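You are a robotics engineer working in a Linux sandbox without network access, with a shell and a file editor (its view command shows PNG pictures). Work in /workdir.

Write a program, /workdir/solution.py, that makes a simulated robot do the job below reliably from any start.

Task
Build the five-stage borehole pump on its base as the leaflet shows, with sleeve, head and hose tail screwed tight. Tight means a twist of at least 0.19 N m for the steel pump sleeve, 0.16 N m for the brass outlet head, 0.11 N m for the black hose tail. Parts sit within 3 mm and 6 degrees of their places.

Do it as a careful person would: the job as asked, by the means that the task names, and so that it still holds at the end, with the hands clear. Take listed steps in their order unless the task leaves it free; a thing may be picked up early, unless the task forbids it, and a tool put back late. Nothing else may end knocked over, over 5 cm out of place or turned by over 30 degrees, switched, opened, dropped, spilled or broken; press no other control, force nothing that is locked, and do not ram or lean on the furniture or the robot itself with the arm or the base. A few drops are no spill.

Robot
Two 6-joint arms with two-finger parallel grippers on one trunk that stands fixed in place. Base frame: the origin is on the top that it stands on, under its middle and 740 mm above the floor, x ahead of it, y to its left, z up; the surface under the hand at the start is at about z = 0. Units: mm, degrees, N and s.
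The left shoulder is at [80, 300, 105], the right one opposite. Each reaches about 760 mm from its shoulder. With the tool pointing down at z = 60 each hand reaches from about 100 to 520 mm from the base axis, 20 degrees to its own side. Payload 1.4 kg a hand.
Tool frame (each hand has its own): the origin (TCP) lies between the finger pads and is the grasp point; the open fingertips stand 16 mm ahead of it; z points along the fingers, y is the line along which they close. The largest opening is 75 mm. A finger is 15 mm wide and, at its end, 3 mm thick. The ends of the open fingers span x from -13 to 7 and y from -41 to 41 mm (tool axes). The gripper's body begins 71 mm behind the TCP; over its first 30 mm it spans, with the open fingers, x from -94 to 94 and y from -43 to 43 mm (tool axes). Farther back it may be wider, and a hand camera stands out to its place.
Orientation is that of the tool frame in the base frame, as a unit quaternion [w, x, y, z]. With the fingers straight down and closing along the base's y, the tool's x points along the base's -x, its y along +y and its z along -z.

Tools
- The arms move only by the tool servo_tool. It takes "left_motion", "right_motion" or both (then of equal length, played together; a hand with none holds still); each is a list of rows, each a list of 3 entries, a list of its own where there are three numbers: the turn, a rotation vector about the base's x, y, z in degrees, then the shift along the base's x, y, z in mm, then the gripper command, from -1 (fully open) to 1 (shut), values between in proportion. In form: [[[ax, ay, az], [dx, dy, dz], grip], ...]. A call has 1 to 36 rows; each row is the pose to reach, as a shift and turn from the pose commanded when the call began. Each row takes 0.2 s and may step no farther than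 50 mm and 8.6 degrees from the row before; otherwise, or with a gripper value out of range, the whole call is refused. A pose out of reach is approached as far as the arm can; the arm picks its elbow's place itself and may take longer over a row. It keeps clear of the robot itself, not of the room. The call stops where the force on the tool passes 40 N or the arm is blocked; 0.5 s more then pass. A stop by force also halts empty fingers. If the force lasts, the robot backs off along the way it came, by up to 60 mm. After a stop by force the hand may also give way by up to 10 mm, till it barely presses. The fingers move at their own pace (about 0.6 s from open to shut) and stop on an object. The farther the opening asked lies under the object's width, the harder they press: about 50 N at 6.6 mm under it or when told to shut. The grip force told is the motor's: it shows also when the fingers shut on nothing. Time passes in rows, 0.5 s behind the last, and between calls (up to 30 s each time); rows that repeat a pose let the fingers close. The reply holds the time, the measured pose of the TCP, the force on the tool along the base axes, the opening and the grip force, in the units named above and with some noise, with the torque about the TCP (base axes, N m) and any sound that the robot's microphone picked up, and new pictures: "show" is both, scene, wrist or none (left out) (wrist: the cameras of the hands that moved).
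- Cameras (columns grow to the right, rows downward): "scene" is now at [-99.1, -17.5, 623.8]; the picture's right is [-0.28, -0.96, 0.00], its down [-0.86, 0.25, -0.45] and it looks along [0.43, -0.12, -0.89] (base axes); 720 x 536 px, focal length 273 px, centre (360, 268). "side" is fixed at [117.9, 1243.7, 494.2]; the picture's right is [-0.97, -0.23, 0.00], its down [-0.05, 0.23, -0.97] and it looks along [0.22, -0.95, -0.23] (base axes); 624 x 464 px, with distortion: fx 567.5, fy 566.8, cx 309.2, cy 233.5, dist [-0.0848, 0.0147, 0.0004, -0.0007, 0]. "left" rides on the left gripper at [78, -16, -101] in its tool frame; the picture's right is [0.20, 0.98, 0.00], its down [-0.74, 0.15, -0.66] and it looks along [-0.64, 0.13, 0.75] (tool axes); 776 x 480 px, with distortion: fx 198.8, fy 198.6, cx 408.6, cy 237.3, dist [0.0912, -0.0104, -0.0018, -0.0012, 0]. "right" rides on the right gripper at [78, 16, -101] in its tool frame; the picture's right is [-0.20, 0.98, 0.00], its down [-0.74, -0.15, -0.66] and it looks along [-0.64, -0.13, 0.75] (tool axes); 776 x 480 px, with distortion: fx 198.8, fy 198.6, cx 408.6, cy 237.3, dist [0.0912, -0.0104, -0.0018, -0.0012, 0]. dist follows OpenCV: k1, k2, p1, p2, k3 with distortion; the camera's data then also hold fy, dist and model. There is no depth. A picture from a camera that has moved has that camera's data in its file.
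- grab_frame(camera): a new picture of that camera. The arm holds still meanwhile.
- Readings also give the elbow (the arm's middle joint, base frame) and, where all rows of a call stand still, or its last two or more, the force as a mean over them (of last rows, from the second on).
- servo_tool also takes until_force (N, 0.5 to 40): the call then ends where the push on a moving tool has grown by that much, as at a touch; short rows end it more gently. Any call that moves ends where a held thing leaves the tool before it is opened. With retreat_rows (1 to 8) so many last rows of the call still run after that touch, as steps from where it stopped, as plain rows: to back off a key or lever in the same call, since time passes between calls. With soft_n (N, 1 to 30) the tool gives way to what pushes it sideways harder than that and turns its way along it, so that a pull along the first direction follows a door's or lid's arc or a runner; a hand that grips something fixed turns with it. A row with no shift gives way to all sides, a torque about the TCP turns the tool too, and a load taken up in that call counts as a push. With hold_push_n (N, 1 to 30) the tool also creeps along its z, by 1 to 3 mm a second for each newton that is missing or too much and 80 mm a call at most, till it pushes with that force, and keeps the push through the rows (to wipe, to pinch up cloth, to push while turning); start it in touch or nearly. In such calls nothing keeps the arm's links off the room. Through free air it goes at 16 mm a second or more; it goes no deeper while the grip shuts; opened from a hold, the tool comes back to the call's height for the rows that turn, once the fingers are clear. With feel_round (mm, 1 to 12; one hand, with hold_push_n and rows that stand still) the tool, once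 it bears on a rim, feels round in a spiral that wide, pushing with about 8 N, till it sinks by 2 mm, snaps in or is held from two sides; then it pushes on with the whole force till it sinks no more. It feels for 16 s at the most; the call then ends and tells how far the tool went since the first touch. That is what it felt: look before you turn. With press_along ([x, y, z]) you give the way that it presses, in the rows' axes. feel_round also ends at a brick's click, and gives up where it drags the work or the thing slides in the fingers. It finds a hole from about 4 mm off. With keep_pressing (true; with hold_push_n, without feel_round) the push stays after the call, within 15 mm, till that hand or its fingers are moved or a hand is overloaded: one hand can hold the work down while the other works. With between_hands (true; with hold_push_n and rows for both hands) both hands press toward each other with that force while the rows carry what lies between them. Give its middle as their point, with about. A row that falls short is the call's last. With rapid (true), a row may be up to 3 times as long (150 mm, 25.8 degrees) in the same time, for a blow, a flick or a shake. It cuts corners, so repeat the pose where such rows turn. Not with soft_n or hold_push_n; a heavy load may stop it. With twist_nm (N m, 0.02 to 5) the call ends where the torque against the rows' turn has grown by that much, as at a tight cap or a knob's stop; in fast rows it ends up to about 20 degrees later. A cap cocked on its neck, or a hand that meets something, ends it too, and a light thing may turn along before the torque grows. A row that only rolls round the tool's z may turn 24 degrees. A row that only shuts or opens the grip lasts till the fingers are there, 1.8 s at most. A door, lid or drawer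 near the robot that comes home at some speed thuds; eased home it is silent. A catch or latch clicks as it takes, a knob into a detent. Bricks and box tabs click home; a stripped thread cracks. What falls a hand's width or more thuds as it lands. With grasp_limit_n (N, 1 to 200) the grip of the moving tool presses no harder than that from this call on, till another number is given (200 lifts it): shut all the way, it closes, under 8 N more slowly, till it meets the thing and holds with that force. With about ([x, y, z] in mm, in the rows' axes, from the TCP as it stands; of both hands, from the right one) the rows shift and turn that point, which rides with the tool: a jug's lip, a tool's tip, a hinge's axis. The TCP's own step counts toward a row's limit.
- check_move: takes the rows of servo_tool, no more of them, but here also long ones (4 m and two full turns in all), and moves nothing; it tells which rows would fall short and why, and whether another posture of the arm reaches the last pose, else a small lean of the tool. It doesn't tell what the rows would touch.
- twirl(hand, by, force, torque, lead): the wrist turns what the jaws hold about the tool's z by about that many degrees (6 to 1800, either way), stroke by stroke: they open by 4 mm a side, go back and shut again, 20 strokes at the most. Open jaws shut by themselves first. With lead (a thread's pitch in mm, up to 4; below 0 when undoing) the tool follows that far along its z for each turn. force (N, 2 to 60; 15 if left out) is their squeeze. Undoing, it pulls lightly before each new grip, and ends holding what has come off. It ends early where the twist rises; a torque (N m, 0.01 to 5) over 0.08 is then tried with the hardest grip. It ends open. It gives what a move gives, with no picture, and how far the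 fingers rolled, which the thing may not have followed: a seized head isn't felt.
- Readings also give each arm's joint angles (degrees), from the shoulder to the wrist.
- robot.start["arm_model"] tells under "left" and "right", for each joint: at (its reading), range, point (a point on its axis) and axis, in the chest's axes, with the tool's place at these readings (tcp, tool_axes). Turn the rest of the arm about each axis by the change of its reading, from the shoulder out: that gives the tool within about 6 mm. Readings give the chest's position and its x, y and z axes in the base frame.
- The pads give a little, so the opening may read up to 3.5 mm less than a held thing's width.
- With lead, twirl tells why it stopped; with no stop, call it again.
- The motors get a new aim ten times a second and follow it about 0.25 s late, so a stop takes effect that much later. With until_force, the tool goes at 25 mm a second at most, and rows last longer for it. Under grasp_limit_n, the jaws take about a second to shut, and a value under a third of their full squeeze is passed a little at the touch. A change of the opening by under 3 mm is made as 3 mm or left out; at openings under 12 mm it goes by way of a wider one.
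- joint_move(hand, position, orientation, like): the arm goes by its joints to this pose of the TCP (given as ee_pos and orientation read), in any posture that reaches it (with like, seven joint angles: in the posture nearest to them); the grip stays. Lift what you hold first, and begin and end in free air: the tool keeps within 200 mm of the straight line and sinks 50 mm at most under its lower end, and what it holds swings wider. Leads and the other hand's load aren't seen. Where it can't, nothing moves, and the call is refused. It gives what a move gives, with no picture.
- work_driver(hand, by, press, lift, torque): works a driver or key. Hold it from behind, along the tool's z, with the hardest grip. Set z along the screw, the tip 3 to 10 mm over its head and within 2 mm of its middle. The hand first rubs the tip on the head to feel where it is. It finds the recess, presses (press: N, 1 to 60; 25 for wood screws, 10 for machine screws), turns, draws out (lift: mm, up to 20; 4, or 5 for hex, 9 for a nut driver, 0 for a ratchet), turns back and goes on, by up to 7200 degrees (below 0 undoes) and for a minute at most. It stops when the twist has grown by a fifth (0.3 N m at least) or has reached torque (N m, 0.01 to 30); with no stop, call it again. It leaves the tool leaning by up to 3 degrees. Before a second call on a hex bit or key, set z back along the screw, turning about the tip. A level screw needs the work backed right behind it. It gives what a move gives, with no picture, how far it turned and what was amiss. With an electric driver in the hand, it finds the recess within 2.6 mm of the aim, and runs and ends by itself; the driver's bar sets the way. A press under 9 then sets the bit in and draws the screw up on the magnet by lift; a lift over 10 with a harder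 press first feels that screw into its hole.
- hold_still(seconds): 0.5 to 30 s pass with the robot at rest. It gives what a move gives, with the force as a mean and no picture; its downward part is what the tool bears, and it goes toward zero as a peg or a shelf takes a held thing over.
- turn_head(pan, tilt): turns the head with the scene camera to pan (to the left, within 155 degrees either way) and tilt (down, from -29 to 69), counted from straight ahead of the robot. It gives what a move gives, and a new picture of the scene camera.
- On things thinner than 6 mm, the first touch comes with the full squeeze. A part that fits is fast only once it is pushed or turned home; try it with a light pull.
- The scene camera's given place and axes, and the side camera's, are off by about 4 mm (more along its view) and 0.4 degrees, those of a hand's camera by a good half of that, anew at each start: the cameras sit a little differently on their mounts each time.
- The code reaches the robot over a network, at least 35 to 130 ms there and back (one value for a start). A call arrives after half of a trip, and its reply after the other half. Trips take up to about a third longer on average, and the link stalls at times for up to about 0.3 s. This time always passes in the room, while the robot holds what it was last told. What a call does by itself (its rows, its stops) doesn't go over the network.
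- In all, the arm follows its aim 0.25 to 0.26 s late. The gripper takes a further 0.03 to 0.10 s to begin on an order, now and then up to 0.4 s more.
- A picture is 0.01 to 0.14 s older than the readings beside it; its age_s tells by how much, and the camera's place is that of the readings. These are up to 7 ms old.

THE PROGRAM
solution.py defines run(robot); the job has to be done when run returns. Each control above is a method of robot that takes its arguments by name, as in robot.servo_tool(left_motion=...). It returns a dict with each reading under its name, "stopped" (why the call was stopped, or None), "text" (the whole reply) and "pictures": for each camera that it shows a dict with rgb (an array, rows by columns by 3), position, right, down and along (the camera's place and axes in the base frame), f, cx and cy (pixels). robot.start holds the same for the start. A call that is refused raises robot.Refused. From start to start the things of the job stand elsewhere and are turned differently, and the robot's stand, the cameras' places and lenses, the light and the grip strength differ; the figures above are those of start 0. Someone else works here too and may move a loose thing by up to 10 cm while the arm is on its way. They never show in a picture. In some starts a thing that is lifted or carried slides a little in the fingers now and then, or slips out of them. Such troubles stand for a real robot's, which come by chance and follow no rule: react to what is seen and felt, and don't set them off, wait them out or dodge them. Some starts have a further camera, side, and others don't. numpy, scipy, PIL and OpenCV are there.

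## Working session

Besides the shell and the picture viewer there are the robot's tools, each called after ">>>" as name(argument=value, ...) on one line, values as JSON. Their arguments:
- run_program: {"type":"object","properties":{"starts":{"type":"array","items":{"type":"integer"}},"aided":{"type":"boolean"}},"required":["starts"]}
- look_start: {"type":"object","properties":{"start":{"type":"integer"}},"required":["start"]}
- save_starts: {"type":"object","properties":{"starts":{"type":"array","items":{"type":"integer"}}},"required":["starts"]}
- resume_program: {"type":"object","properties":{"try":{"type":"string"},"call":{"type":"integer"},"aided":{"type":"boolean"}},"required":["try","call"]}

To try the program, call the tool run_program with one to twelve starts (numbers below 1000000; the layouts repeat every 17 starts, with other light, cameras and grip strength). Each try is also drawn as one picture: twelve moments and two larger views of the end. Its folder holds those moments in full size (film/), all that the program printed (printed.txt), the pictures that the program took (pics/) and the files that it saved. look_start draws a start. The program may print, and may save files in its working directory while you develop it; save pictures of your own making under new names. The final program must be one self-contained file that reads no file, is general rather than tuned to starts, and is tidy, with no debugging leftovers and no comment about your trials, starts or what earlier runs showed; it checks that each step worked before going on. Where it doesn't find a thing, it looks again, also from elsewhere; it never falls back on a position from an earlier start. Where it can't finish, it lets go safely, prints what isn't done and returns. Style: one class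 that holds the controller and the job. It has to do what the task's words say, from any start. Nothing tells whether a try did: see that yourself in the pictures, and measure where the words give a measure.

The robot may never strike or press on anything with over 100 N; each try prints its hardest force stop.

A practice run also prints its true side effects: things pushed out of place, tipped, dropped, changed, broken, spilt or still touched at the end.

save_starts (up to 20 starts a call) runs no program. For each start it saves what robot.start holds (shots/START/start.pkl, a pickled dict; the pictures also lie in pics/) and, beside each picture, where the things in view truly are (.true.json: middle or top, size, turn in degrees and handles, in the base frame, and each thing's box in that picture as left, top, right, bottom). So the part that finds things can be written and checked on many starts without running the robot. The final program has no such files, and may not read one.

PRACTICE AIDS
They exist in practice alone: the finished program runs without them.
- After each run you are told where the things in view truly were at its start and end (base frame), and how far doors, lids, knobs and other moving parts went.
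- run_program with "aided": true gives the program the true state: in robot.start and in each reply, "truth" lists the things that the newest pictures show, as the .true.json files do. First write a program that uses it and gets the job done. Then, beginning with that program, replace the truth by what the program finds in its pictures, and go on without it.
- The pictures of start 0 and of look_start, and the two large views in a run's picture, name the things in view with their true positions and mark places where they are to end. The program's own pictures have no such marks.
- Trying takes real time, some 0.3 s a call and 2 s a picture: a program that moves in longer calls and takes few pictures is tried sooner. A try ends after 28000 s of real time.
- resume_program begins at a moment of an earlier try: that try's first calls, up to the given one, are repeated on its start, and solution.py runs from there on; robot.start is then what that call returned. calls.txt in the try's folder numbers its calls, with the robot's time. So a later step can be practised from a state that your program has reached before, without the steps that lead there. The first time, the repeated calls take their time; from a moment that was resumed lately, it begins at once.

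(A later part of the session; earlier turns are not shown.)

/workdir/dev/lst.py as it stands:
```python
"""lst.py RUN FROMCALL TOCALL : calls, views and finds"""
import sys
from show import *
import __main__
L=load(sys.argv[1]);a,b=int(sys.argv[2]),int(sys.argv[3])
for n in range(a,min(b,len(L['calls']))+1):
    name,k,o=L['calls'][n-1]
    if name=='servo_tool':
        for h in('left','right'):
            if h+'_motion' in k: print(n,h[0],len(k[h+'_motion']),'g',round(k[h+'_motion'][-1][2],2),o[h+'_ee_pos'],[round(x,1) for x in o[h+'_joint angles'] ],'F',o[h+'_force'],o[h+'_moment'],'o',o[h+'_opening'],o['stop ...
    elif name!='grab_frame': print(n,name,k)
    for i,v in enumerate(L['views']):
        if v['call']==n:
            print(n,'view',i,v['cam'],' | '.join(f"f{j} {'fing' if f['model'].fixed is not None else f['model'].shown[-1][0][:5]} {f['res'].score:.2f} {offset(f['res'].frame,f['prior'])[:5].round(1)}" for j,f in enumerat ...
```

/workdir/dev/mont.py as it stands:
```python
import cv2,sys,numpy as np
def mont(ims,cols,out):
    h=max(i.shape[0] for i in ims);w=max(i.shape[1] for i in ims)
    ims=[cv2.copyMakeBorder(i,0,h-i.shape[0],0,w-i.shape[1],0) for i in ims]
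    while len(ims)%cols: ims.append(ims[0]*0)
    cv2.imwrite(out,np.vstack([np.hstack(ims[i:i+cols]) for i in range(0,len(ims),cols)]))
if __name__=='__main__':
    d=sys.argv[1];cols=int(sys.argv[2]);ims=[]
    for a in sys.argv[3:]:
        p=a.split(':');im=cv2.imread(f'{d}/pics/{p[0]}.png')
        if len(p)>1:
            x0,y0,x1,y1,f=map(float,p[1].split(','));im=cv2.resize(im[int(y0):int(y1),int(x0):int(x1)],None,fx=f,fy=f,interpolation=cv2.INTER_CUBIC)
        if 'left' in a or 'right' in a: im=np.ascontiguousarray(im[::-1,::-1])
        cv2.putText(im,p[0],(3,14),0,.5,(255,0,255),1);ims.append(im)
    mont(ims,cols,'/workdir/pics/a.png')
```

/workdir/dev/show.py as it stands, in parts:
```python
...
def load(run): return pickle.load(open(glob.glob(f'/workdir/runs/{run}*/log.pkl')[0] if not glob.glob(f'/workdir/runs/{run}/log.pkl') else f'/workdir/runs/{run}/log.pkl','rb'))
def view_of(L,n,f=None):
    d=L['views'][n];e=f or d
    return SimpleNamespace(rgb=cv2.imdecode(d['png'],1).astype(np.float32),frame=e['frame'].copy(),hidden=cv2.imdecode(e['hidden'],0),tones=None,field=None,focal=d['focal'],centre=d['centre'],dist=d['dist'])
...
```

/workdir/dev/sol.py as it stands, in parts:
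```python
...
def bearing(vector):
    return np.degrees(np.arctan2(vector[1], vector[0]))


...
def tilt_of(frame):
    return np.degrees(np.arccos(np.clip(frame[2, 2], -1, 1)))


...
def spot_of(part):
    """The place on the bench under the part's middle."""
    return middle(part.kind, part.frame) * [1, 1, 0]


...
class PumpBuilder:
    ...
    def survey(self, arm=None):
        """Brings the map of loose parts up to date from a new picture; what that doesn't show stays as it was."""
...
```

```bash
cd /workdir/dev; sed -n '/===== 11 spider/,/===== 13/p' ../runs/034_start370/out.txt | cut -c1-150; grep -B3 -A3 "back_off" ../runs/034_start370/out.txt | cut -c1-150; python3 - <<'E'
from show import *
L=load('034_start370')
print([ (i,v['call'],v['cam']) for i,v in enumerate(L['views']) if 440<v['call']<510])
E
```

```text
[443 1115s v162 f275] ===== 11 spider  
[446 1133s v163 f275]  pick l h40 c26 spider [189. 114.   6.] t0 b0 s1.19
[448 1147s v164 f280]   LOCATE None None
[448 1147s v164 f280] PICK FAILED 75.1 
[452 1164s v166 f280]  HAND SURVEY right 4
[455 1180s v167 f280]  HAND SURVEY left 4
[458 1197s v168 f280]  HAND SURVEY right 4
[461 1212s v169 f280]  HAND SURVEY left 5
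[462 1224s v169 f280]  MAKE ROOM for spider [518. 184.   6.] t0 b0 s1.00 by sleeve [452. 141.  30.] t90 b140 s1.31
[462 1224s v169 f280]  pick l h110 c57 sleeve [452. 141.  30.] t90 b140 s1.31
[464 1235s v170 f284]   LOCATE None None
[464 1235s v170 f284] PICK FAILED 75.1 
[468 1252s v172 f284]  HAND SURVEY right 4
[471 1268s v173 f284]  HAND SURVEY left 5
[472 1277s v173 f284]  MAKE ROOM for spider [797. 245.   6.] t0 b0 s1.12 by None
[475 1290s v175 f284]  HAND SURVEY right 4
[478 1306s v176 f284]  HAND SURVEY left 4
[481 1321s v177 f284]  HAND SURVEY right 4
[484 1336s v178 f284]  HAND SURVEY left 5
[485 1347s v178 f284]  MAKE ROOM for spider [517. 198.   6.] t0 b0 s1.08 by sleeve [471. 128.  30.] t90 b150 s1.13
[485 1347s v178 f284]  pick l h110 c71 sleeve [471. 128.  30.] t90 b150 s1.13
[487 1359s v179 f288]   LOCATE None None
[487 1359s v179 f288] PICK FAILED 75.1 
[491 1376s v181 f288]  HAND SURVEY right 4
[494 1391s v182 f288]  HAND SURVEY left 4
[497 1406s v183 f288]  HAND SURVEY right 4
[500 1421s v184 f288]  HAND SURVEY left 5
[501 1433s v184 f288]  pick l h40 c22 spider [446. 154.   6.] t0 b0 s1.68
[521 1482s v192 f300]   enter True calls 4 rim 177.3 l [  0.2  -1.3 166.3] tilt [-0.5  0. ] F [1.8 0.  1.6] o 52.4
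[525 1486s v194 f304]   inspect [-1.6 -0.2  0.1  0.3  0.6] 3.0 
[525 1486s v194 f304] ===== 12 sleeve  
[528 1500s v195 f304]  pick l h60 c29 sleeve [133.  82.  30.] t90 b40 s1.33
[548 1557s v203 f316]   enter True calls 4 rim 177.3 l [ -0.9   0.2 162.2] tilt [ 0.7 -0. ] F [ 2.3  0.1 -1.8] o 59.5
[556 1569s v205 f320]   inspect [0.3 0.2 0.9 0.1 0. ] 3.0 
[556 1569s v205 f320] ===== 13 tighten  
[810 2066s v223 f351] ===== 14 valve  
[812 2070s v224 f351]  pick r h40 c45 valve [370. -99.  13.] t0 b0 s1.74
[836 2108s v235 f370]   enter True calls 10 rim 218.0 r [ -0.1   0.8 206.6] tilt [-0.3  0. ] F [ 1.6 -0.3  2.1] o 10.5
[838 2112s v235 f370] GLIDE FAILED back_off
[839 2115s v235 f370] GLIDE FAILED back_off
[842 2119s v237 f374]   inspect [-0.1 -0.2 -0.4 -0.4 -0.1] 3.0 
[842 2119s v237 f374] ===== 15 tail  
[845 2127s v238 f374]  pick r h44 c19 tail [ 338. -423.   23.] t0 b0 s1.57
[(161, 442, 'right'), (162, 443, 'left'), (163, 446, 'scene'), (164, 448, 'left'), (165, 450, 'scene'), (166, 452, 'right'), (167, 455, 'left'), (168, 458, 'right'), (169, 461, 'left'), (170, 464, 'left'), (171, 466, 'scene'), (172, 468, 'right'), (173, 471, 'left'), (174, 473, 'scene'), (175, 475, 'right'), (176, 478, 'left'), (177, 481, 'right'), (178, 484, 'left'), (179, 487, 'left'), (180, 489, 'scene'), (181, 491, 'right'), (182, 494, 'left'), (183, 497, 'right'), (184, 500, 'left'), (185, 503, 'left'), (186, 505, 'left')]
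```

```bash
cd /workdir/dev; python3 show.py 034_start370 3 400 w163 w164 w165 w169 w170 w184
```

```text
(no output)
```

View /workdir/pics/a.png

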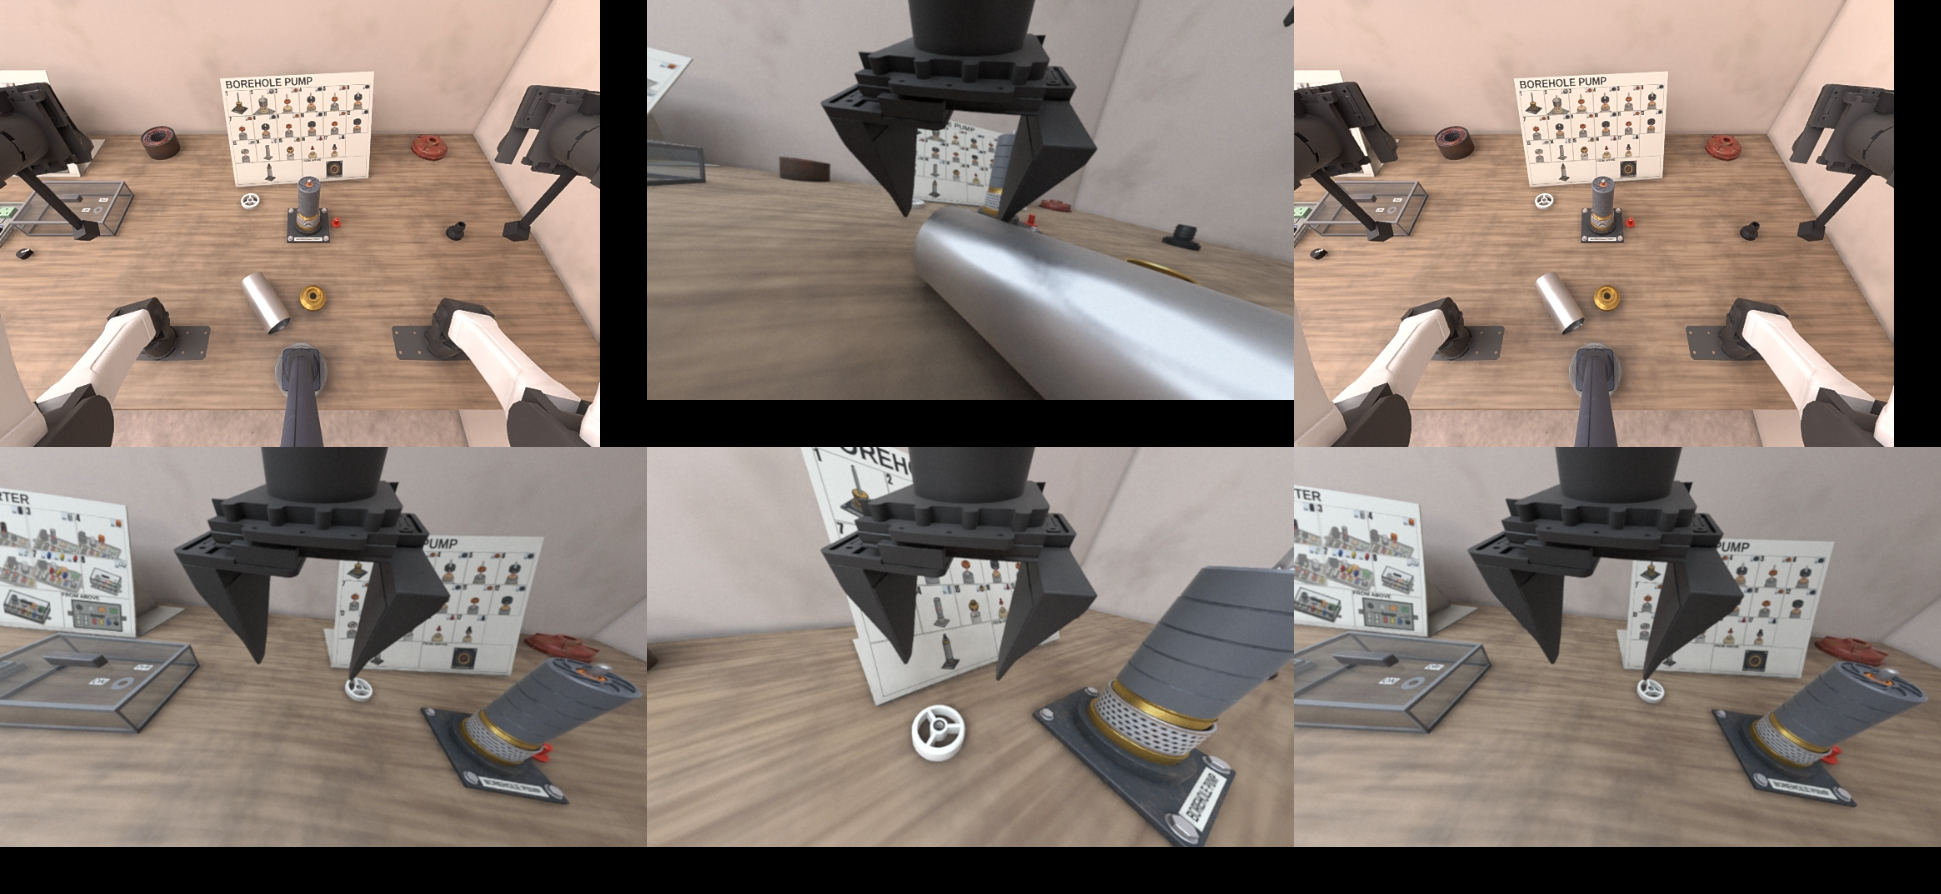

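```bash
cd /workdir/dev; cat > t71.py <<'E'
"""t71.py RUN STATECALL VIEW.. : replay surveys"""
import pickle,glob,sys,numpy as np
import sol
from show import *
run=sys.argv[1];L=load(run)
st,n=pickle.load(open(glob.glob(f'/workdir/runs/{run}/state_{sys.argv[2]}_*')[0],'rb'))
d=PumpBuilder.__new__(PumpBuilder);d.__dict__.update(st)
P=lambda p:f'{p.kind} {spot_of(p)[:2].round()} t{tilt_of(p.frame):.0f} b{bearing(p.frame[:3,2]):.0f} s{p.score:.2f}'
print([P(p) for p in d.parts])
sp=sol.spot_parts
def spy(view,kind,*a):
    r=sp(view,kind,*a);print('   ',[P(p) for p in sorted(r,key=lambda p:-p.score)[:4]]);return r
sol.spot_parts=spy
for no in map(int,sys.argv[3:]):
    d.look=lambda arm=None:view_of(L,no)
    cam=L['views'][no]['cam'];print(no,cam)
    d.survey(None if cam=='scene' else d.arms[cam=='right']);print([P(p) for p in d.parts])
E
OMP_NUM_THREADS=1 python3 t71.py 034_start370 443 163 165 166 167 168 169 171
```

```text
['sleeve [483. 162.] t90 b20 s1.41', 'head [151. -28.] t0 b0 s1.76', 'valve [370. -99.] t0 b0 s1.74', 'tail [ 338. -423.] t0 b0 s1.54', 'spider [189. 114.] t0 b0 s1.20']
163 scene
    ['head [151. -28.] t0 b0 s1.72', 'head [151. -28.] t0 b0 s1.71', 'head [151. -28.] t0 b0 s1.71']
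    ['sleeve [483. 162.] t90 b20 s1.40', 'sleeve [128.  84.] t90 b40 s1.35', 'sleeve [133.  77.] t90 b30 s1.34', 'sleeve [139.  79.] t90 b30 s1.33']
    ['spider [452. 150.] t0 b0 s1.64', 'spider [462. 148.] t0 b0 s1.31', 'spider [462. 151.] t0 b0 s1.29', 'spider [192. 116.] t0 b0 s1.18']
    ['tail [ 338. -423.] t0 b0 s1.52', 'tail [83. 33.] t0 b0 s0.24', 'tail [83. 33.] t0 b0 s0.24', 'tail [645. 528.] t0 b0 s-0.00']
    ['valve [370. -99.] t0 b0 s1.74']
['sleeve [483. 162.] t90 b20 s1.41', 'valve [370. -99.] t0 b0 s1.74', 'head [151. -28.] t0 b0 s1.72', 'tail [ 338. -423.] t0 b0 s1.52', 'spider [192. 116.] t0 b0 s1.18']
165 scene
    ['head [151. -28.] t0 b0 s1.74', 'head [151. -28.] t0 b0 s1.73', 'head [149. -28.] t0 b0 s1.70']
    ['sleeve [483. 162.] t90 b20 s1.41', 'sleeve [133.  81.] t90 b40 s1.34', 'sleeve [139.  79.] t90 b30 s1.33', 'sleeve [133.  77.] t90 b30 s1.32']
    ['spider [452. 150.] t0 b0 s1.64', 'spider [462. 148.] t0 b0 s1.32', 'spider [462. 151.] t0 b0 s1.29', 'spider [189. 116.] t0 b0 s1.19']
    ['tail [ 338. -423.] t0 b0 s1.50', 'tail [81. 34.] t0 b0 s0.16', 'tail [79. 36.] t0 b0 s0.15', 'tail [645. 528.] t0 b0 s0.00']
    ['valve [370. -99.] t0 b0 s1.73']
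['sleeve [483. 162.] t90 b20 s1.41', 'head [151. -28.] t0 b0 s1.74', 'valve [370. -99.] t0 b0 s1.73', 'tail [ 338. -423.] t0 b0 s1.50', 'spider [189. 116.] t0 b0 s1.19']
166 right
    []
    ['sleeve [ 549. -163.] t90 b90 s1.21', 'sleeve [ 554. -179.] t90 b90 s1.16', 'sleeve [ 568. -189.] t90 b100 s1.14', 'sleeve [ 554. -180.] t90 b90 s1.09']
    ['spider [ 560. -204.] t0 b0 s0.94', 'spider [ 561. -208.] t0 b0 s0.92', 'spider [606. 300.] t0 b0 s0.87', 'spider [622. 294.] t0 b0 s0.79']
    ['tail [508. -88.] t0 b0 s-0.16', 'tail [593. -91.] t0 b0 s-0.20']
    ['valve [ 370. -101.] t0 b0 s1.78', 'valve [ 369. -102.] t0 b0 s1.66', 'valve [ 369. -100.] t0 b0 s1.60', 'valve [ 371. -102.] t0 b0 s1.52']
['sleeve [483. 162.] t90 b20 s1.41', 'valve [ 370. -101.] t0 b0 s1.78', 'head [151. -28.] t0 b0 s1.74', 'tail [ 338. -423.] t0 b0 s1.50', 'spider [189. 116.] t0 b0 s1.19']
167 left
    []
    ['sleeve [867. 236.] t90 b0 s1.05', 'sleeve [862. 233.] t90 b0 s0.98', 'sleeve [563. 173.] t90 b40 s0.98', 'sleeve [561. 190.] t90 b30 s0.95']
    ['spider [798. 245.] t0 b0 s1.08', 'spider [786. 239.] t0 b0 s0.87', 'spider [675. 216.] t0 b0 s0.84', 'spider [574. 205.] t0 b0 s0.80']
    ['tail [ 508. -124.] t0 b0 s0.07']
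    []
['sleeve [483. 162.] t90 b20 s1.41', 'valve [ 370. -101.] t0 b0 s1.78', 'head [151. -28.] t0 b0 s1.74', 'tail [ 338. -423.] t0 b0 s1.50', 'spider [189. 116.] t0 b0 s1.19']
168 right
    []
    ['sleeve [ 554. -153.] t90 b90 s1.43', 'sleeve [ 556. -158.] t90 b90 s1.34', 'sleeve [ 548. -152.] t90 b90 s1.24', 'sleeve [ 540. -147.] t90 b80 s1.17']
    ['spider [ 563. -206.] t0 b0 s0.96', 'spider [ 572. -215.] t0 b0 s0.96', 'spider [ 556. -202.] t0 b0 s0.95', 'spider [546. -57.] t0 b0 s0.86']
    ['tail [ 566. -108.] t0 b0 s0.23']
    ['valve [371. -99.] t0 b0 s1.74', 'valve [371. -99.] t0 b0 s1.73', 'valve [ 371. -100.] t0 b0 s1.73', 'valve [ 642. -370.] t0 b0 s0.19']
['sleeve [483. 162.] t90 b20 s1.41', 'valve [371. -99.] t0 b0 s1.74', 'head [151. -28.] t0 b0 s1.74', 'tail [ 338. -423.] t0 b0 s1.50', 'spider [189. 116.] t0 b0 s1.19']
169 left
    []
    ['sleeve [452. 141.] t90 b140 s1.31', 'sleeve [557. 191.] t90 b0 s1.28', 'sleeve [455. 141.] t90 b150 s1.21', 'sleeve [472. 545.] t90 b40 s1.14']
    ['spider [447. 153.] t0 b0 s1.62', 'spider [446. 155.] t0 b0 s1.61', 'spider [442. 156.] t0 b0 s1.50', 'spider [455. 155.] t0 b0 s1.00']
    ['tail [323.  24.] t0 b0 s0.30', 'tail [327.  36.] t0 b0 s0.25', 'tail [313.  24.] t0 b0 s0.24', 'tail [343.  67.] t0 b0 s0.24']
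    ['valve [363. -87.] t0 b0 s0.85', 'valve [362. -84.] t0 b0 s0.74']
['sleeve [452. 141.] t90 b140 s1.31', 'valve [371. -99.] t0 b0 s1.74', 'head [151. -28.] t0 b0 s1.74', 'tail [ 338. -423.] t0 b0 s1.50', 'spider [189. 116.] t0 b0 s1.19']
171 scene
    ['head [151. -28.] t0 b0 s1.75', 'head [151. -28.] t0 b0 s1.73', 'head [151. -28.] t0 b0 s1.72', 'head [149. -28.] t0 b0 s1.71']
    ['sleeve [483. 162.] t90 b20 s1.40', 'sleeve [133.  82.] t90 b40 s1.34', 'sleeve [141.  75.] t90 b30 s1.33', 'sleeve [135.  71.] t90 b30 s1.31']
    ['spider [452. 150.] t0 b0 s1.64', 'spider [462. 148.] t0 b0 s1.32', 'spider [462. 151.] t0 b0 s1.29', 'spider [189. 114.] t0 b0 s1.19']
    ['tail [ 338. -423.] t0 b0 s1.51', 'tail [81. 34.] t0 b0 s0.16', 'tail [81. 34.] t0 b0 s0.14', 'tail [645. 525.] t0 b0 s-0.05']
    ['valve [370. -99.] t0 b0 s1.74', 'valve [ 707. -381.] t0 b0 s0.10']
['sleeve [483. 162.] t90 b20 s1.40', 'head [151. -28.] t0 b0 s1.75', 'valve [370. -99.] t0 b0 s1.74', 'tail [ 338. -423.] t0 b0 s1.51', 'spider [189. 114.] t0 b0 s1.19']
```

```bash
cd /workdir/dev; sed -n '/===== 12 sleeve/,/===== 13/p' ../runs/034_start373/out.txt | head -14| cut -c1-150; python3 lst.py 034_start373 441 462 | cut -c1-230
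```

```text
[426 1048s v164 f253] ===== 12 sleeve  
[429 1063s v165 f253]  pick l h100 c53 sleeve [484. 133.  30.] t90 b120 s1.50
   STOPPED 454 stopped in row 3 (left hand): the arm was blocked; the commanded pose is now the measured one
[454 1153s v175 f269] GLIDE FAILED centre
[454 1153s v175 f269] TROUBLE the hand can't hold it square
[459 1162s v175 f269]   draw_off False l [ -3.9  -1.  168.1] tilt [ 3.6 -0.1] F [ 0.3  0.3 -3.8] o 59.6
[462 1171s v175 f269] ===== 12 sleeve DOUBT 
[466 1178s v177 f273]   INSPECT [ 0.1  0.3 -0.4  0.4  1.3] 3.0 
[466 1178s v177 f273] ===== 13 tighten  
[715 1788s v207 f323] ===== 12 sleeve  
[718 1801s v208 f323]  pick l h90 c42 sleeve [340.  74.  30.] t90 b160 s1.60
[742 1872s v219 f342]   enter True calls 10 rim 177.3 l [ -0.6  -0.6 165.6] tilt [-0.1 -0. ] F [ 0.2  0.5 -1.9] o 59.6
[750 1883s v221 f346]   inspect [ 0.1 -0.3 -0.4 -0.3  0.3] 3.0 
[750 1883s v221 f346] ===== 13 tighten  
441 view 168 left f256 sleev 0.59 [ 0.8  0.1 -0.5  0.   0.9]
442 l 23 g 1.0 [359.5, -115.9, 267.3] [54.9, 4.3, 0.0, 124.5, -50.5, 92.7, 2.5] F [0.0, -1.3, -1.8] [0.06, 0.0, -0.02] o 59.6 
443 r 8 g -1.0 [288.2, -280.3, 209.9] [5.4, -36.2, 0.0, 117.2, 55.9, 90.5, -0.5] F [0.3, 0.2, 0.4] [0.02, 0.0, -0.02] o 74.8 
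444 view 169 left f257 sleev 0.64 [-0.1  0.1  0.1  0.  -0.1]
445 l 3 g 1.0 [357.2, -115.6, 260.3] [54.9, 4.9, 0.0, 126.1, -52.9, 92.1, 2.4] F [-0.1, -0.8, -1.4] [0.02, 0.06, 0.01] o 59.6 
446 view 170 left f258 sleev 0.63 [ 0.1  0.1 -0.   0.   0. ] | f259 spide 0.36 [ 1.9  0.3  1.6 -0.5 -0.5]
447 view 171 right f260 sleev 0.89 [-1.2 -0.4 -4.1 -0.1 -0. ] | f261 spide 0.70 [ 2.4  0.7 -0.9 -0.8  0.6]
448 l 4 g 1.0 [358.0, -115.4, 261.7] [54.5, 5.3, 0.0, 126.4, -55.0, 91.3, 2.4] F [1.0, -0.5, -2.5] [0.04, 0.07, 0.04] o 59.6 
449 view 172 left f262 sleev 0.61 [-0.1  0.1 -0.1  0.  -0.3] | f263 spide 0.54 [ 1.5  1.5 -1.3  0.4  0.7]
450 view 173 right f264 sleev 0.90 [-0.7 -0.7 -2.7  0.4  0.1] | f265 spide 0.69 [ 1.7  1.1 -1.1 -0.7  0.6]
451 l 2 g 1.0 [360.7, -113.5, 258.4] [54.3, 5.5, 0.0, 126.7, -55.2, 91.5, 2.3] F [0.4, -0.5, -2.2] [0.04, 0.03, -0.02] o 59.6 
452 view 174 left f266 sleev 0.64 [-0.1  0.1 -0.5  0.  -0.5] | f267 spide 0.67 [ 1.   0.9 -0.5 -1.4 -0.6]
453 view 175 right f268 sleev 0.86 [ 1.3  0.4 -0.3  0.8 -0.6] | f269 spide 0.69 [ 1.5  0.1 -1.  -0.7  0.8]
454 l 3 g 1.0 [360.9, -113.5, 255.5] [54.2, 5.5, 0.0, 126.7, -54.4, 91.4, 2.8] F [0.4, -0.8, -1.7] [-0.01, -0.04, -0.03] o 59.6 stopped in row 3 (left hand): the arm was blocked; the commanded pose is now the measured one
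455 r 5 g -1.0 [286.6, -279.9, 205.6] [5.6, -36.1, 0.0, 117.8, 56.0, 90.6, -0.5] F [-0.8, -0.6, -0.2] [0.01, 0.0, 0.01] o 74.8 
456 r 9 g -1.0 [266.7, -353.9, 362.4] [-14.8, -45.1, 0.0, 100.2, 53.4, 90.0, 0.6] F [-0.2, 0.0, -1.2] [-0.03, 0.01, 0.0] o 74.8 
457 l 5 g 1.0 [362.1, -114.3, 249.0] [54.1, 5.5, 0.0, 126.0, -51.5, 91.2, 2.5] F [0.4, -1.9, -3.5] [-0.12, -0.08, 0.0] o 59.6 
458 l 6 g 1.0 [362.3, -114.2, 249.5] [54.1, 5.5, 0.0, 126.0, -51.6, 91.2, 2.5] F [0.2, -1.2, -4.1] [-0.06, 0.04, -0.02] o 59.6 
459 l 6 g 1.0 [362.1, -114.5, 249.6] [54.1, 5.5, 0.0, 126.0, -51.5, 91.3, 2.4] F [0.4, -0.1, -3.8] [0.02, 0.03, -0.04] o 59.6 
460 l 6 g -1.0 [361.9, -116.2, 248.8] [54.2, 5.6, 0.0, 125.5, -50.7, 91.3, 2.6] F [-0.2, -0.5, 0.6] [-0.05, -0.05, 0.01] o 74.6 
461 l 10 g -1.0 [321.3, -61.6, 243.1] [54.4, -10.3, 0.0, 138.7, -44.9, 91.4, 2.6] F [0.6, -1.0, -0.1] [-0.04, 0.01, 0.01] o 74.6 
462 l 16 g -1.0 [263.6, 354.0, 350.8] [-14.0, -45.3, 0.0, 101.2, 54.9, 91.0, -0.1] F [0.0, -0.9, -1.1] [0.04, -0.03, 0.04] o 74.6 
```

```bash
cd /workdir/dev; python3 - <<'E'
from show import *
L=load('034_start373')
for n in (442,445,448,451,454,457,458,459,460,461):
    name,k,o=L['calls'][n-1];r=k['left_motion']
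    print(n,len(r),np.array(r[-1][0]).round(1),np.array(r[-1][1]).round(1),o['clock'],round(o['clock']-L['calls'][n-2][2]['clock'],1),o['left_elbow'],o['left_ee_pos'],o['left_joint angles'])
print(L['calls'][453][2].keys())
E
sed -n '/===== 12 sleeve/,/===== 13/p' ../runs/030_start355/out.txt | head -14| cut -c1-150; python3 show.py 034_start373 2 480 w174 w175
```

```text
[438 977s v161 f231] ===== 12 sleeve  
[441 989s v162 f231]  pick r h90 c62 sleeve [457. -97.  30.] t90 b50 s1.61
[465 1056s v173 f250]   enter True calls 10 rim 177.3 r [ -1.1  -0.8 164.4] tilt [-0.1  0. ] F [-0.1  0.3 -2.6] o 59.7
[472 1067s v175 f254]   inspect [-0.1 -0.   0.6  1.6  0.4] 3.0 
[472 1067s v175 f254] ===== 13 tighten  
[713 1632s v199 f291] ===== 12 sleeve  
[715 1640s v200 f291]  pick l h100 c49 sleeve [372. 109.  30.] t90 b160 s1.65
[739 1703s v210 f307]   enter True calls 7 rim 177.3 l [ -0.7   2.3 166.9] tilt [0.1 0. ] F [ 1.6 -0.1 -2.2] o 59.3
[753 1733s v210 f307]   LOWER FAILED 65.5 l [  1.8   1.2 104.9] tilt [-1.8  0.1] F [ 5.5  0.6 -1.5] o 59.3
[753 1733s v210 f307] TROUBLE it doesn't slide home
[759 1745s v210 f307]   draw_off True l [  1.9   3.6 187.1] tilt [0.1 0. ] F [-0.1  0.3 -3.7] o 59.3
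[765 1765s v211 f308]  SET DOWN sleeve [340. -30.  30.] t90 b-80 s2.00
[766 1770s v211 f308] ===== 12 sleeve  
[767 1770s v212 f308]  pick r h70 c38 sleeve [346. -26.  30.] t90 b100 s1.54Traceback (most recent call last):
  File "<stdin>", line 5, in <module>
KeyError: 'clock'
```

View /workdir/pics/a.png

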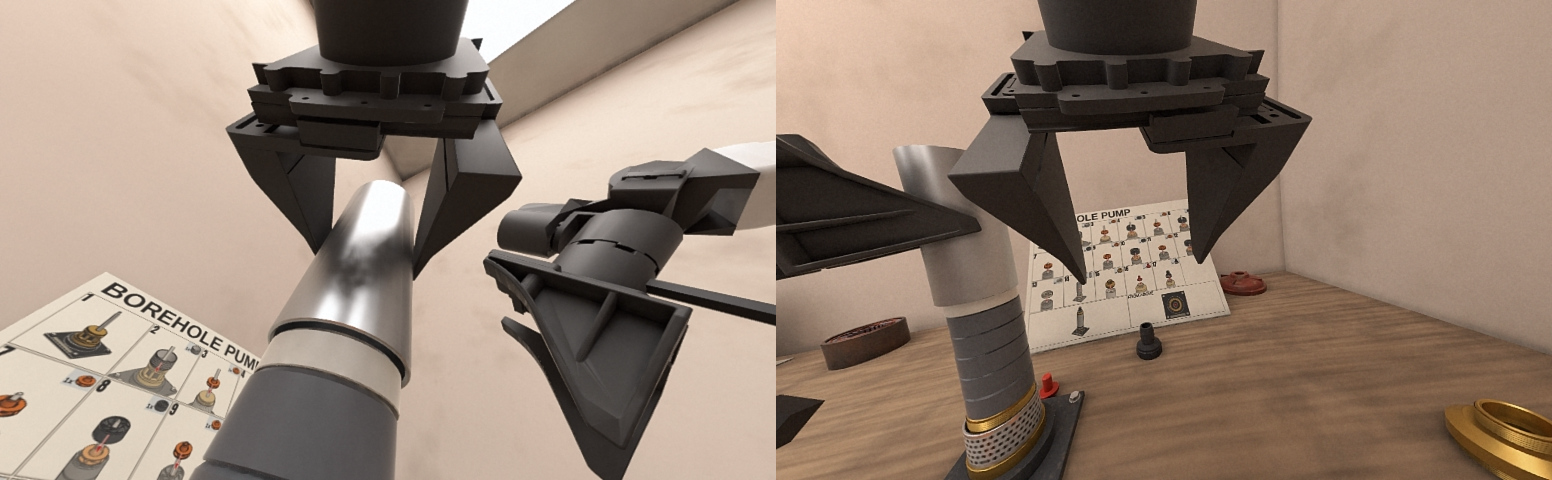

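```bash
cd /workdir/dev; python3 - <<'E'
from show import *
for run,ns in (('034_start373',(442,445,448,451,454,457,458,459,460,461)),('030_start355',range(738,760))):
  L=load(run)
  T={int(l.split()[0]):float(l.split()[1]) for l in open(f'/workdir/runs/{run}/calls.txt') if l[0].isdigit()}
  for n in ns:
    name,k,o=L['calls'][n-1]
    if 'left_motion' not in k: continue
    r=k['left_motion']
    print(n,len(r),np.array(r[-1][0]).round(1),np.array(r[-1][1]).round(1),round(T[n]-T[n-1],1),o['left_ee_pos'],np.array(o['left_joint angles'])[[0,1,3,4,5,6]],o['left_force'],o['left_moment'])
E
```

```text
442 23 [-81.6 -51.    3.9] [-126.1 -242.8  189.4] 7.9 [359.5, -115.9, 267.3] [ 54.9   4.3 124.5 -50.5  92.7   2.5] [0.0, -1.3, -1.8] [0.06, 0.0, -0.02]
445 3 [ 0.1 -1.3 -1.2] [-1.8  0.1 -6.9] 2.1 [357.2, -115.6, 260.3] [ 54.9   4.9 126.1 -52.9  92.1   2.4] [-0.1, -0.8, -1.4] [0.02, 0.06, 0.01]
448 4 [-0.8 -0.6  0.3] [ 3.9  3.1 -0.4] 5.1 [358.0, -115.4, 261.7] [ 54.5   5.3 126.4 -55.   91.3   2.4] [1.0, -0.5, -2.5] [0.04, 0.07, 0.04]
451 2 [-1.4 -0.4  1.7] [ 3.8  7.2 10. ] 5.4 [360.7, -113.5, 258.4] [ 54.3   5.5 126.7 -55.2  91.5   2.3] [0.4, -0.5, -2.2] [0.04, 0.03, -0.02]
454 3 [-2.7 -1.6 -0.9] [-1.3 -0.4 25. ] 5.8 [360.9, -113.5, 255.5] [ 54.2   5.5 126.7 -54.4  91.4   2.8] [0.4, -0.8, -1.7] [-0.01, -0.04, -0.03]
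457 5 [-1.3 -2.4  0.1] [ 1.2  3.3 31. ] 1.6 [362.1, -114.3, 249.0] [ 54.1   5.5 126.  -51.5  91.2   2.5] [0.4, -1.9, -3.5] [-0.12, -0.08, 0.0]
458 6 [-2.2 -0.6  0. ] [-2.1  0.3  8.3] 1.8 [362.3, -114.2, 249.5] [ 54.1   5.5 126.  -51.6  91.2   2.5] [0.2, -1.2, -4.1] [-0.06, 0.04, -0.02]
459 6 [-0.  0.  0.] [-0.   0.   0.5] 1.8 [362.1, -114.5, 249.6] [ 54.1   5.5 126.  -51.5  91.3   2.4] [0.4, -0.1, -3.8] [0.02, 0.03, -0.04]
460 6 [ 8.8  6.3 -0. ] [  3.   -6.  -69.1] 1.8 [361.9, -116.2, 248.8] [ 54.2   5.6 125.5 -50.7  91.3   2.6] [-0.2, -0.5, 0.6] [-0.05, -0.05, 0.01]
461 10 [ 1.4  1.2 -0.1] [-43.7  58.4   5.9] 2.6 [321.3, -61.6, 243.1] [ 54.4 -10.3 138.7 -44.9  91.4   2.6] [0.6, -1.0, -0.1] [-0.04, 0.01, 0.01]
739 7 [ 0.6  0.3 -0.4] [  3.3  -1.4 -39.7] 4.6 [385.2, -209.7, 209.8] [ 56.2  25.9 104.  -45.2  84.   -4.9] [0.7, -1.4, -2.2] [-0.04, 0.02, -0.05]
740 7 [-0.   0.1  0.5] [ -1.5  -0.7 -25.5] 2.1 [383.7, -211.0, 181.8] [ 56.4  28.7 106.4 -49.9  84.2  -4.9] [0.2, 0.2, -2.9] [0.05, 0.04, -0.01]
741 7 [ 0.1 -0.1 -0.4] [  1.1   1.3 -28.2] 2.0 [384.2, -210.2, 159.2] [ 56.3  31.8 108.7 -56.4  84.1  -4.9] [2.0, -3.3, -2.0] [0.05, 0.02, 0.02]
742 7 [-0.   0.1  0.4] [ -1.5  -0.6 -22.5] 2.1 [383.8, -211.7, 149.1] [ 56.5  34.6 109.6 -62.3  84.2  -4.9] [3.7, -3.1, 0.1] [0.25, 0.11, -0.01]
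743 7 [0.  0.  0.4] [ 3.1  2.2 -9.7] 2.0 [385.1, -211.8, 148.6] [ 56.4  35.7 109.8 -65.1  84.3  -4.9] [2.9, -4.7, 1.1] [0.24, 0.16, -0.02]
744 12 [-1.9 -0.8 -9.2] [ 0.6  0.2 63.6] 3.0 [386.0, -208.6, 150.6] [ 53.1  33.4 107.9 -56.8  73.6  -2.5] [1.2, -2.5, -4.5] [-0.12, -0.12, 0.04]
745 4 [ 2.3  0.2 -0.2] [ -3.4  -0.2 -48.4] 1.5 [385.6, -209.4, 147.7] [ 53.1  34.7 108.5 -60.6  73.6  -2.6] [1.8, -4.2, -1.4] [0.07, 0.11, -0.02]
746 10 [-0.5 -0.4  9.1] [-2.5  0.1 32.6] 2.6 [383.4, -210.8, 151.2] [ 56.5  32.8 109.  -57.3  84.2  -5.2] [1.8, -3.2, -3.9] [-0.05, -0.04, 0.02]
747 4 [ 0.1  0.7 -0.5] [  2.5  -1.8 -33.3] 1.5 [384.6, -211.0, 148.7] [ 56.4  34.1 109.5 -60.6  84.2  -5.1] [2.1, -2.7, -0.5] [0.09, 0.04, 0.0]
748 12 [-2.  -0.7 -8.4] [ 4.5  2.6 48.6] 3.0 [385.9, -208.5, 150.9] [ 53.   33.5 108.  -57.3  73.3  -2.6] [0.8, -3.6, -4.6] [-0.08, -0.05, 0.08]
749 4 [ 2.3  0.3 -0.2] [ -3.5  -0.1 -48.4] 1.4 [386.0, -209.2, 148.1] [ 53.   34.7 108.4 -60.4  73.2  -2.6] [2.9, -5.0, -1.3] [0.04, 0.05, -0.02]
750 11 [-0.5 -0.4  9.1] [-3.1  0.7 33.4] 2.9 [383.0, -210.4, 149.8] [ 56.4  32.9 109.3 -57.9  84.   -4.8] [3.1, -7.3, -4.1] [-0.09, 0.01, -0.05]
751 4 [0.4 0.2 0.4] [  4.8  -0.4 -33.1] 1.4 [384.6, -210.5, 147.8] [ 56.3  33.9 109.5 -60.1  84.2  -5. ] [3.7, -6.4, -1.5] [0.12, 0.09, -0.02]
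752 11 [-2.2 -0.2 -9.3] [-1.  -1.4 47.1] 2.8 [385.7, -208.6, 149.9] [ 53.3  33.5 108.3 -57.5  74.4  -2.8] [1.1, -2.6, -4.4] [-0.01, -0.07, 0.03]
753 4 [ 2.3  0.2 -0.2] [ -3.5  -0.  -48.3] 1.5 [385.4, -209.7, 147.1] [ 53.4  34.9 108.7 -61.   74.3  -2.9] [3.4, -4.4, -1.5] [0.09, 0.06, 0.05]
756 8 [-2.2 -1.3  4.7] [ 3.5 -2.6 69.9] 2.2 [385.2, -210.9, 168.9] [ 54.5  30.9 106.9 -53.1  78.2  -3.5] [0.5, 0.3, -3.3] [-0.02, -0.01, -0.01]
757 7 [-0.1 -0.   1.7] [-0.9  0.7 22. ] 2.0 [385.4, -210.8, 189.6] [ 55.1  28.3 105.4 -48.8  80.1  -3.9] [-0.6, -0.4, -4.6] [-0.02, 0.03, 0.02]
758 7 [-0.  -0.   0.9] [-0.8  0.9 21. ] 2.1 [385.7, -211.8, 209.2] [ 55.5  26.3 103.3 -44.7  81.5  -4.3] [-0.1, 0.6, -4.7] [-0.02, 0.04, -0.02]
759 7 [-0.  -0.   0.6] [-0.7  0.9 19.9] 2.0 [387.7, -211.1, 230.0] [ 55.7  24.7 100.8 -40.7  82.6  -4.6] [0.2, 0.2, -3.7] [0.0, -0.01, 0.02]
```

```bash
cd /workdir/dev; python3 lst.py 034_start370 836 844 | cut -c1-230; python3 lst.py 034_start357 560 573 | cut -c1-230;  sed -n '/===== 13 head/,/===== 14/p' ../runs/034_start357/out.txt | cut -c1-150 | head -40
```

```text
836 r 9 g 1.0 [364.2, -18.9, 244.1] [41.4, 5.0, 0.0, 79.9, 51.9, 87.0, 1.6] F [1.4, 0.9, 2.1] [-0.02, 0.02, 0.0] o 10.5 
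837 r 3 g 0.05 [364.2, -18.7, 243.6] [41.3, 5.1, 0.0, 80.0, 51.8, 87.0, 1.5] F [1.0, 0.8, -0.4] [0.03, 0.03, 0.08] o 22.4 
838 r 10 g 0.05 [360.2, -23.7, 246.1] [41.3, -2.1, 0.0, 90.6, 41.9, 87.0, 1.5] F [18.1, 17.4, -11.8] [0.23, -0.16, -0.12] o 22.4 
839 r 11 g 0.05 [261.2, -110.3, 271.3] [41.0, -21.1, 0.0, 95.2, 62.7, 86.5, 0.9] F [0.8, 1.0, 1.1] [0.01, -0.01, -0.03] o 35.4 
840 r 18 g 0.05 [306.8, -69.5, 249.1] [40.8, -20.9, 0.0, 108.0, 38.3, 86.0, 1.7] F [0.5, 1.2, 2.3] [-0.07, -0.01, -0.03] o 35.4 
841 view 236 right f371 valve 0.84 [ 2.9 -2.2 -0.1 -0.2 -0.1] | f372 head 0.74 [ 3.8 -1.4  0.4 -0.1  0.1]
842 view 237 left f373 valve 0.88 [ 2.2  1.2 -0.9 -0.1  0.1] | f374 head 0.60 [ 3.6 -0.  -0.9  0.5  0.3]
843 l 10 g -1.0 [263.8, 354.4, 357.5] [-15.7, -45.0, 0.0, 100.1, 54.9, 88.9, -0.5] F [0.7, -0.6, -1.3] [-0.02, -0.06, 0.0] o 75.1 
844 r 13 g 0.05 [260.9, -358.5, 356.2] [-17.6, -45.3, 0.0, 100.4, 55.0, 87.9, -1.2] F [0.6, 0.3, -0.4] [-0.01, 0.01, -0.03] o 35.4 
560 view 173 left f292 head 0.59 [ 0.   0.3 -0.1  0.1  0.4] | f293 sleev 0.57 [-0.1 -1.2 -0.2 -0.2  0.2]
561 view 174 right f294 head 0.61 [ 3.   1.8 -2.2 -0.8 -0.2] | f295 sleev 0.71 [ 1.5  0.5 -1.2 -0.2 -0. ]
562 l 6 g 1.0 [372.3, -14.5, 222.8] [44.7, 8.8, 0.0, 81.5, 45.1, 88.1, -2.3] F [1.1, -1.5, -0.2] [-0.01, 0.06, 0.01] o 58.7 
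563 view 175 left f296 head 0.53 [-0.1  0.4  0.2  0.2 -1.4] | f297 sleev 0.57 [ 0.5 -0.4 -0.9 -0.1  0. ]
564 view 176 right f298 head 0.61 [ 0.6 -0.5 -1.7 -0.5  0.1] | f299 sleev 0.80 [ 1.5  0.2 -2.1 -0.1 -0. ]
565 l 6 g 1.0 [374.7, -8.3, 226.2] [44.2, 11.1, 0.0, 76.4, 50.7, 88.9, -2.4] F [-2.3, 1.3, -4.7] [-0.01, -0.02, 0.0] o 58.7 
566 view 177 left f300 head 0.54 [-0.1  0.3  0.1  0.2  0.2] | f301 sleev 0.53 [ 0.7 -0.2 -1.2 -0.2 -0.1]
567 view 178 right f302 head 0.62 [ 1.8  0.9 -1.  -1.1  0.3] | f303 sleev 0.72 [ 1.4  0.2 -1.8 -0.3 -0.2]
568 l 6 g 1.0 [376.6, -17.8, 240.4] [44.6, 8.9, 0.0, 78.5, 45.6, 87.9, -2.5] F [1.0, -1.4, 0.7] [0.01, 0.06, 0.03] o 0.0 stopped in row 6 (left hand): the held thing left the tool; the commanded pose is now the measured one
569 l 5 g -1.0 [371.7, -14.4, 228.6] [44.7, 9.8, 0.0, 78.5, 47.9, 87.9, -2.6] F [-0.2, 0.1, 1.1] [0.02, -0.03, -0.01] o 75.0 
570 l 10 g -1.0 [316.3, 43.9, 216.4] [44.2, -3.4, 0.0, 92.5, 52.8, 87.3, -3.1] F [0.3, -0.8, 1.2] [0.0, -0.02, 0.0] o 75.0 
571 l 13 g -1.0 [260.3, 360.4, 345.5] [-18.1, -44.9, 0.0, 101.1, 56.3, 88.2, -0.3] F [0.2, -1.0, 0.4] [-0.02, -0.05, 0.03] o 75.0 
572 r 5 g -1.0 [309.1, -189.0, 251.7] [27.4, -35.9, 0.0, 115.9, 43.6, 99.2, 13.9] F [0.5, -0.2, -1.0] [0.04, -0.03, -0.03] o 74.8 
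573 r 9 g -1.0 [259.4, -354.1, 362.5] [-16.6, -44.9, 0.0, 98.6, 56.1, 88.0, -1.0] F [0.0, 0.6, -0.6] [0.0, -0.02, -0.01] o 74.8 
[542 1392s v166 f284] ===== 13 head  
[544 1396s v167 f284]  pick l h44 c31 head [472.  61.  19.] t0 b0 s1.62
[558 1422s v172 f291]    sight l [  0.5  -3.  199.1] tilt [-0.4 -0.1] F [ 2.3 -0.1 -2.3] o 58.7 
[561 1425s v174 f295]    sight l [ -0.5   1.1 193.2] tilt [-0.2  0.3] F [ 2.  -0.7 -2.8] o 58.7 
[564 1429s v176 f299]    sight l [  3.4  -5.2 187.7] tilt [-2.8  0.6] F [ 1.8 -0.3 -0.2] o 58.7 
[567 1433s v178 f303]    sight l [ -0.7   1.1 191.7] tilt [-0.1  0. ] F [-2.5 -0.7 -4.7] o 58.7 
   STOPPED 568 stopped in row 6 (left hand): the held thing left the tool; the commanded pose is now the measured one
[568 1437s v178 f303] TROUBLE a part slipped out of the fingers
[573 1449s v178 f303] ===== 13 head DOUBT 
[577 1456s v180 f309]   INSPECT [  6.2   5.4   0.2  12.7 -15.9] 0.63 
[579 1468s v180 f309]  pick r h44 c36 head [376. -15. 202.] t20 b-141 s0.63
[581 1475s v181 f310]   LOCATE head [376. -17. 205.] t21 b-141 s0.49 None
[592 1499s v182 f311]  SET DOWN head [ 420. -240.   19.] t0 b0 s2.00
[592 1499s v182 f311] ===== 13 head  
[594 1502s v183 f311]  pick r h44 c21 head [ 418. -237.   19.] t0 b0 s1.73
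[596 1510s v184 f316]   LOCATE head [ 422. -239.   17.] t1 b48 s0.60 None
[608 1533s v188 f322]    sight r [  1.2   3.  197.6] tilt [-0.7 -0.1] F [ 0.8 -0.  -2. ] o 59.0 
[611 1536s v190 f326]    sight r [  1.4   1.2 195. ] tilt [ 0.9 -0. ] F [-0.8  0.  -2.4] o 59.0 
[614 1539s v192 f330]    sight r [  1.1   1.2 192.4] tilt [-0.8 -0.2] F [ 1.7 -0.4 -2.1] o 59.0 
[617 1542s v194 f334]    sight r [ -0.8   1.2 190.7] tilt [-0.  -0.1] F [-2.6  0.1 -5.3] o 59.0 
[620 1545s v196 f338]    sight r [  3.8  -2.6 186.7] tilt [-2.8  0.4] F [ 0.7  0.2 -1.1] o 59.0 
[623 1549s v198 f342]    sight r [ -1.1  -1.5 191.2] tilt [ 0.6 -0.1] F [-1.6 -0.6 -4.2] o 59.0 
[626 1552s v200 f346]    sight r [  0.7   1.7 192.7] tilt [0.  0.1] F [ 1.4 -0.1 -1. ] o 59.0 
[629 1555s v202 f350]    sight r [  0.5   2.1 192.7] tilt [-0.1  0.1] F [ 1.6  0.7 -1. ] o 59.0 
[632 1558s v204 f354]    sight r [  2.1  -1.3 186.5] tilt [-1.6  0.1] F [ 1.2 -0.8 -1.9] o 59.0 
[635 1562s v206 f358]    sight r [ -1.2  -0.9 192.1] tilt [ 1.4 -0.1] F [-1.3  0.1 -4.6] o 59.0 
[638 1566s v208 f362]    sight r [  0.3   0.2 184.1] tilt [-0.1 -0.1] F [ 1.2 -0.3 -0.8] o 59.0 
[638 1566s v208 f362]   enter True calls 30 rim 187.5 r [  0.3   0.2 184.1] tilt [-0.1 -0.1] F [ 1.2 -0.3 -0.8] o 59.0
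[642 1572s v210 f367]   inspect [ 0.2  0.4  0.1 -0.2  0.4] 3.0 
[642 1572s v210 f367] ===== 14 tighten  
```

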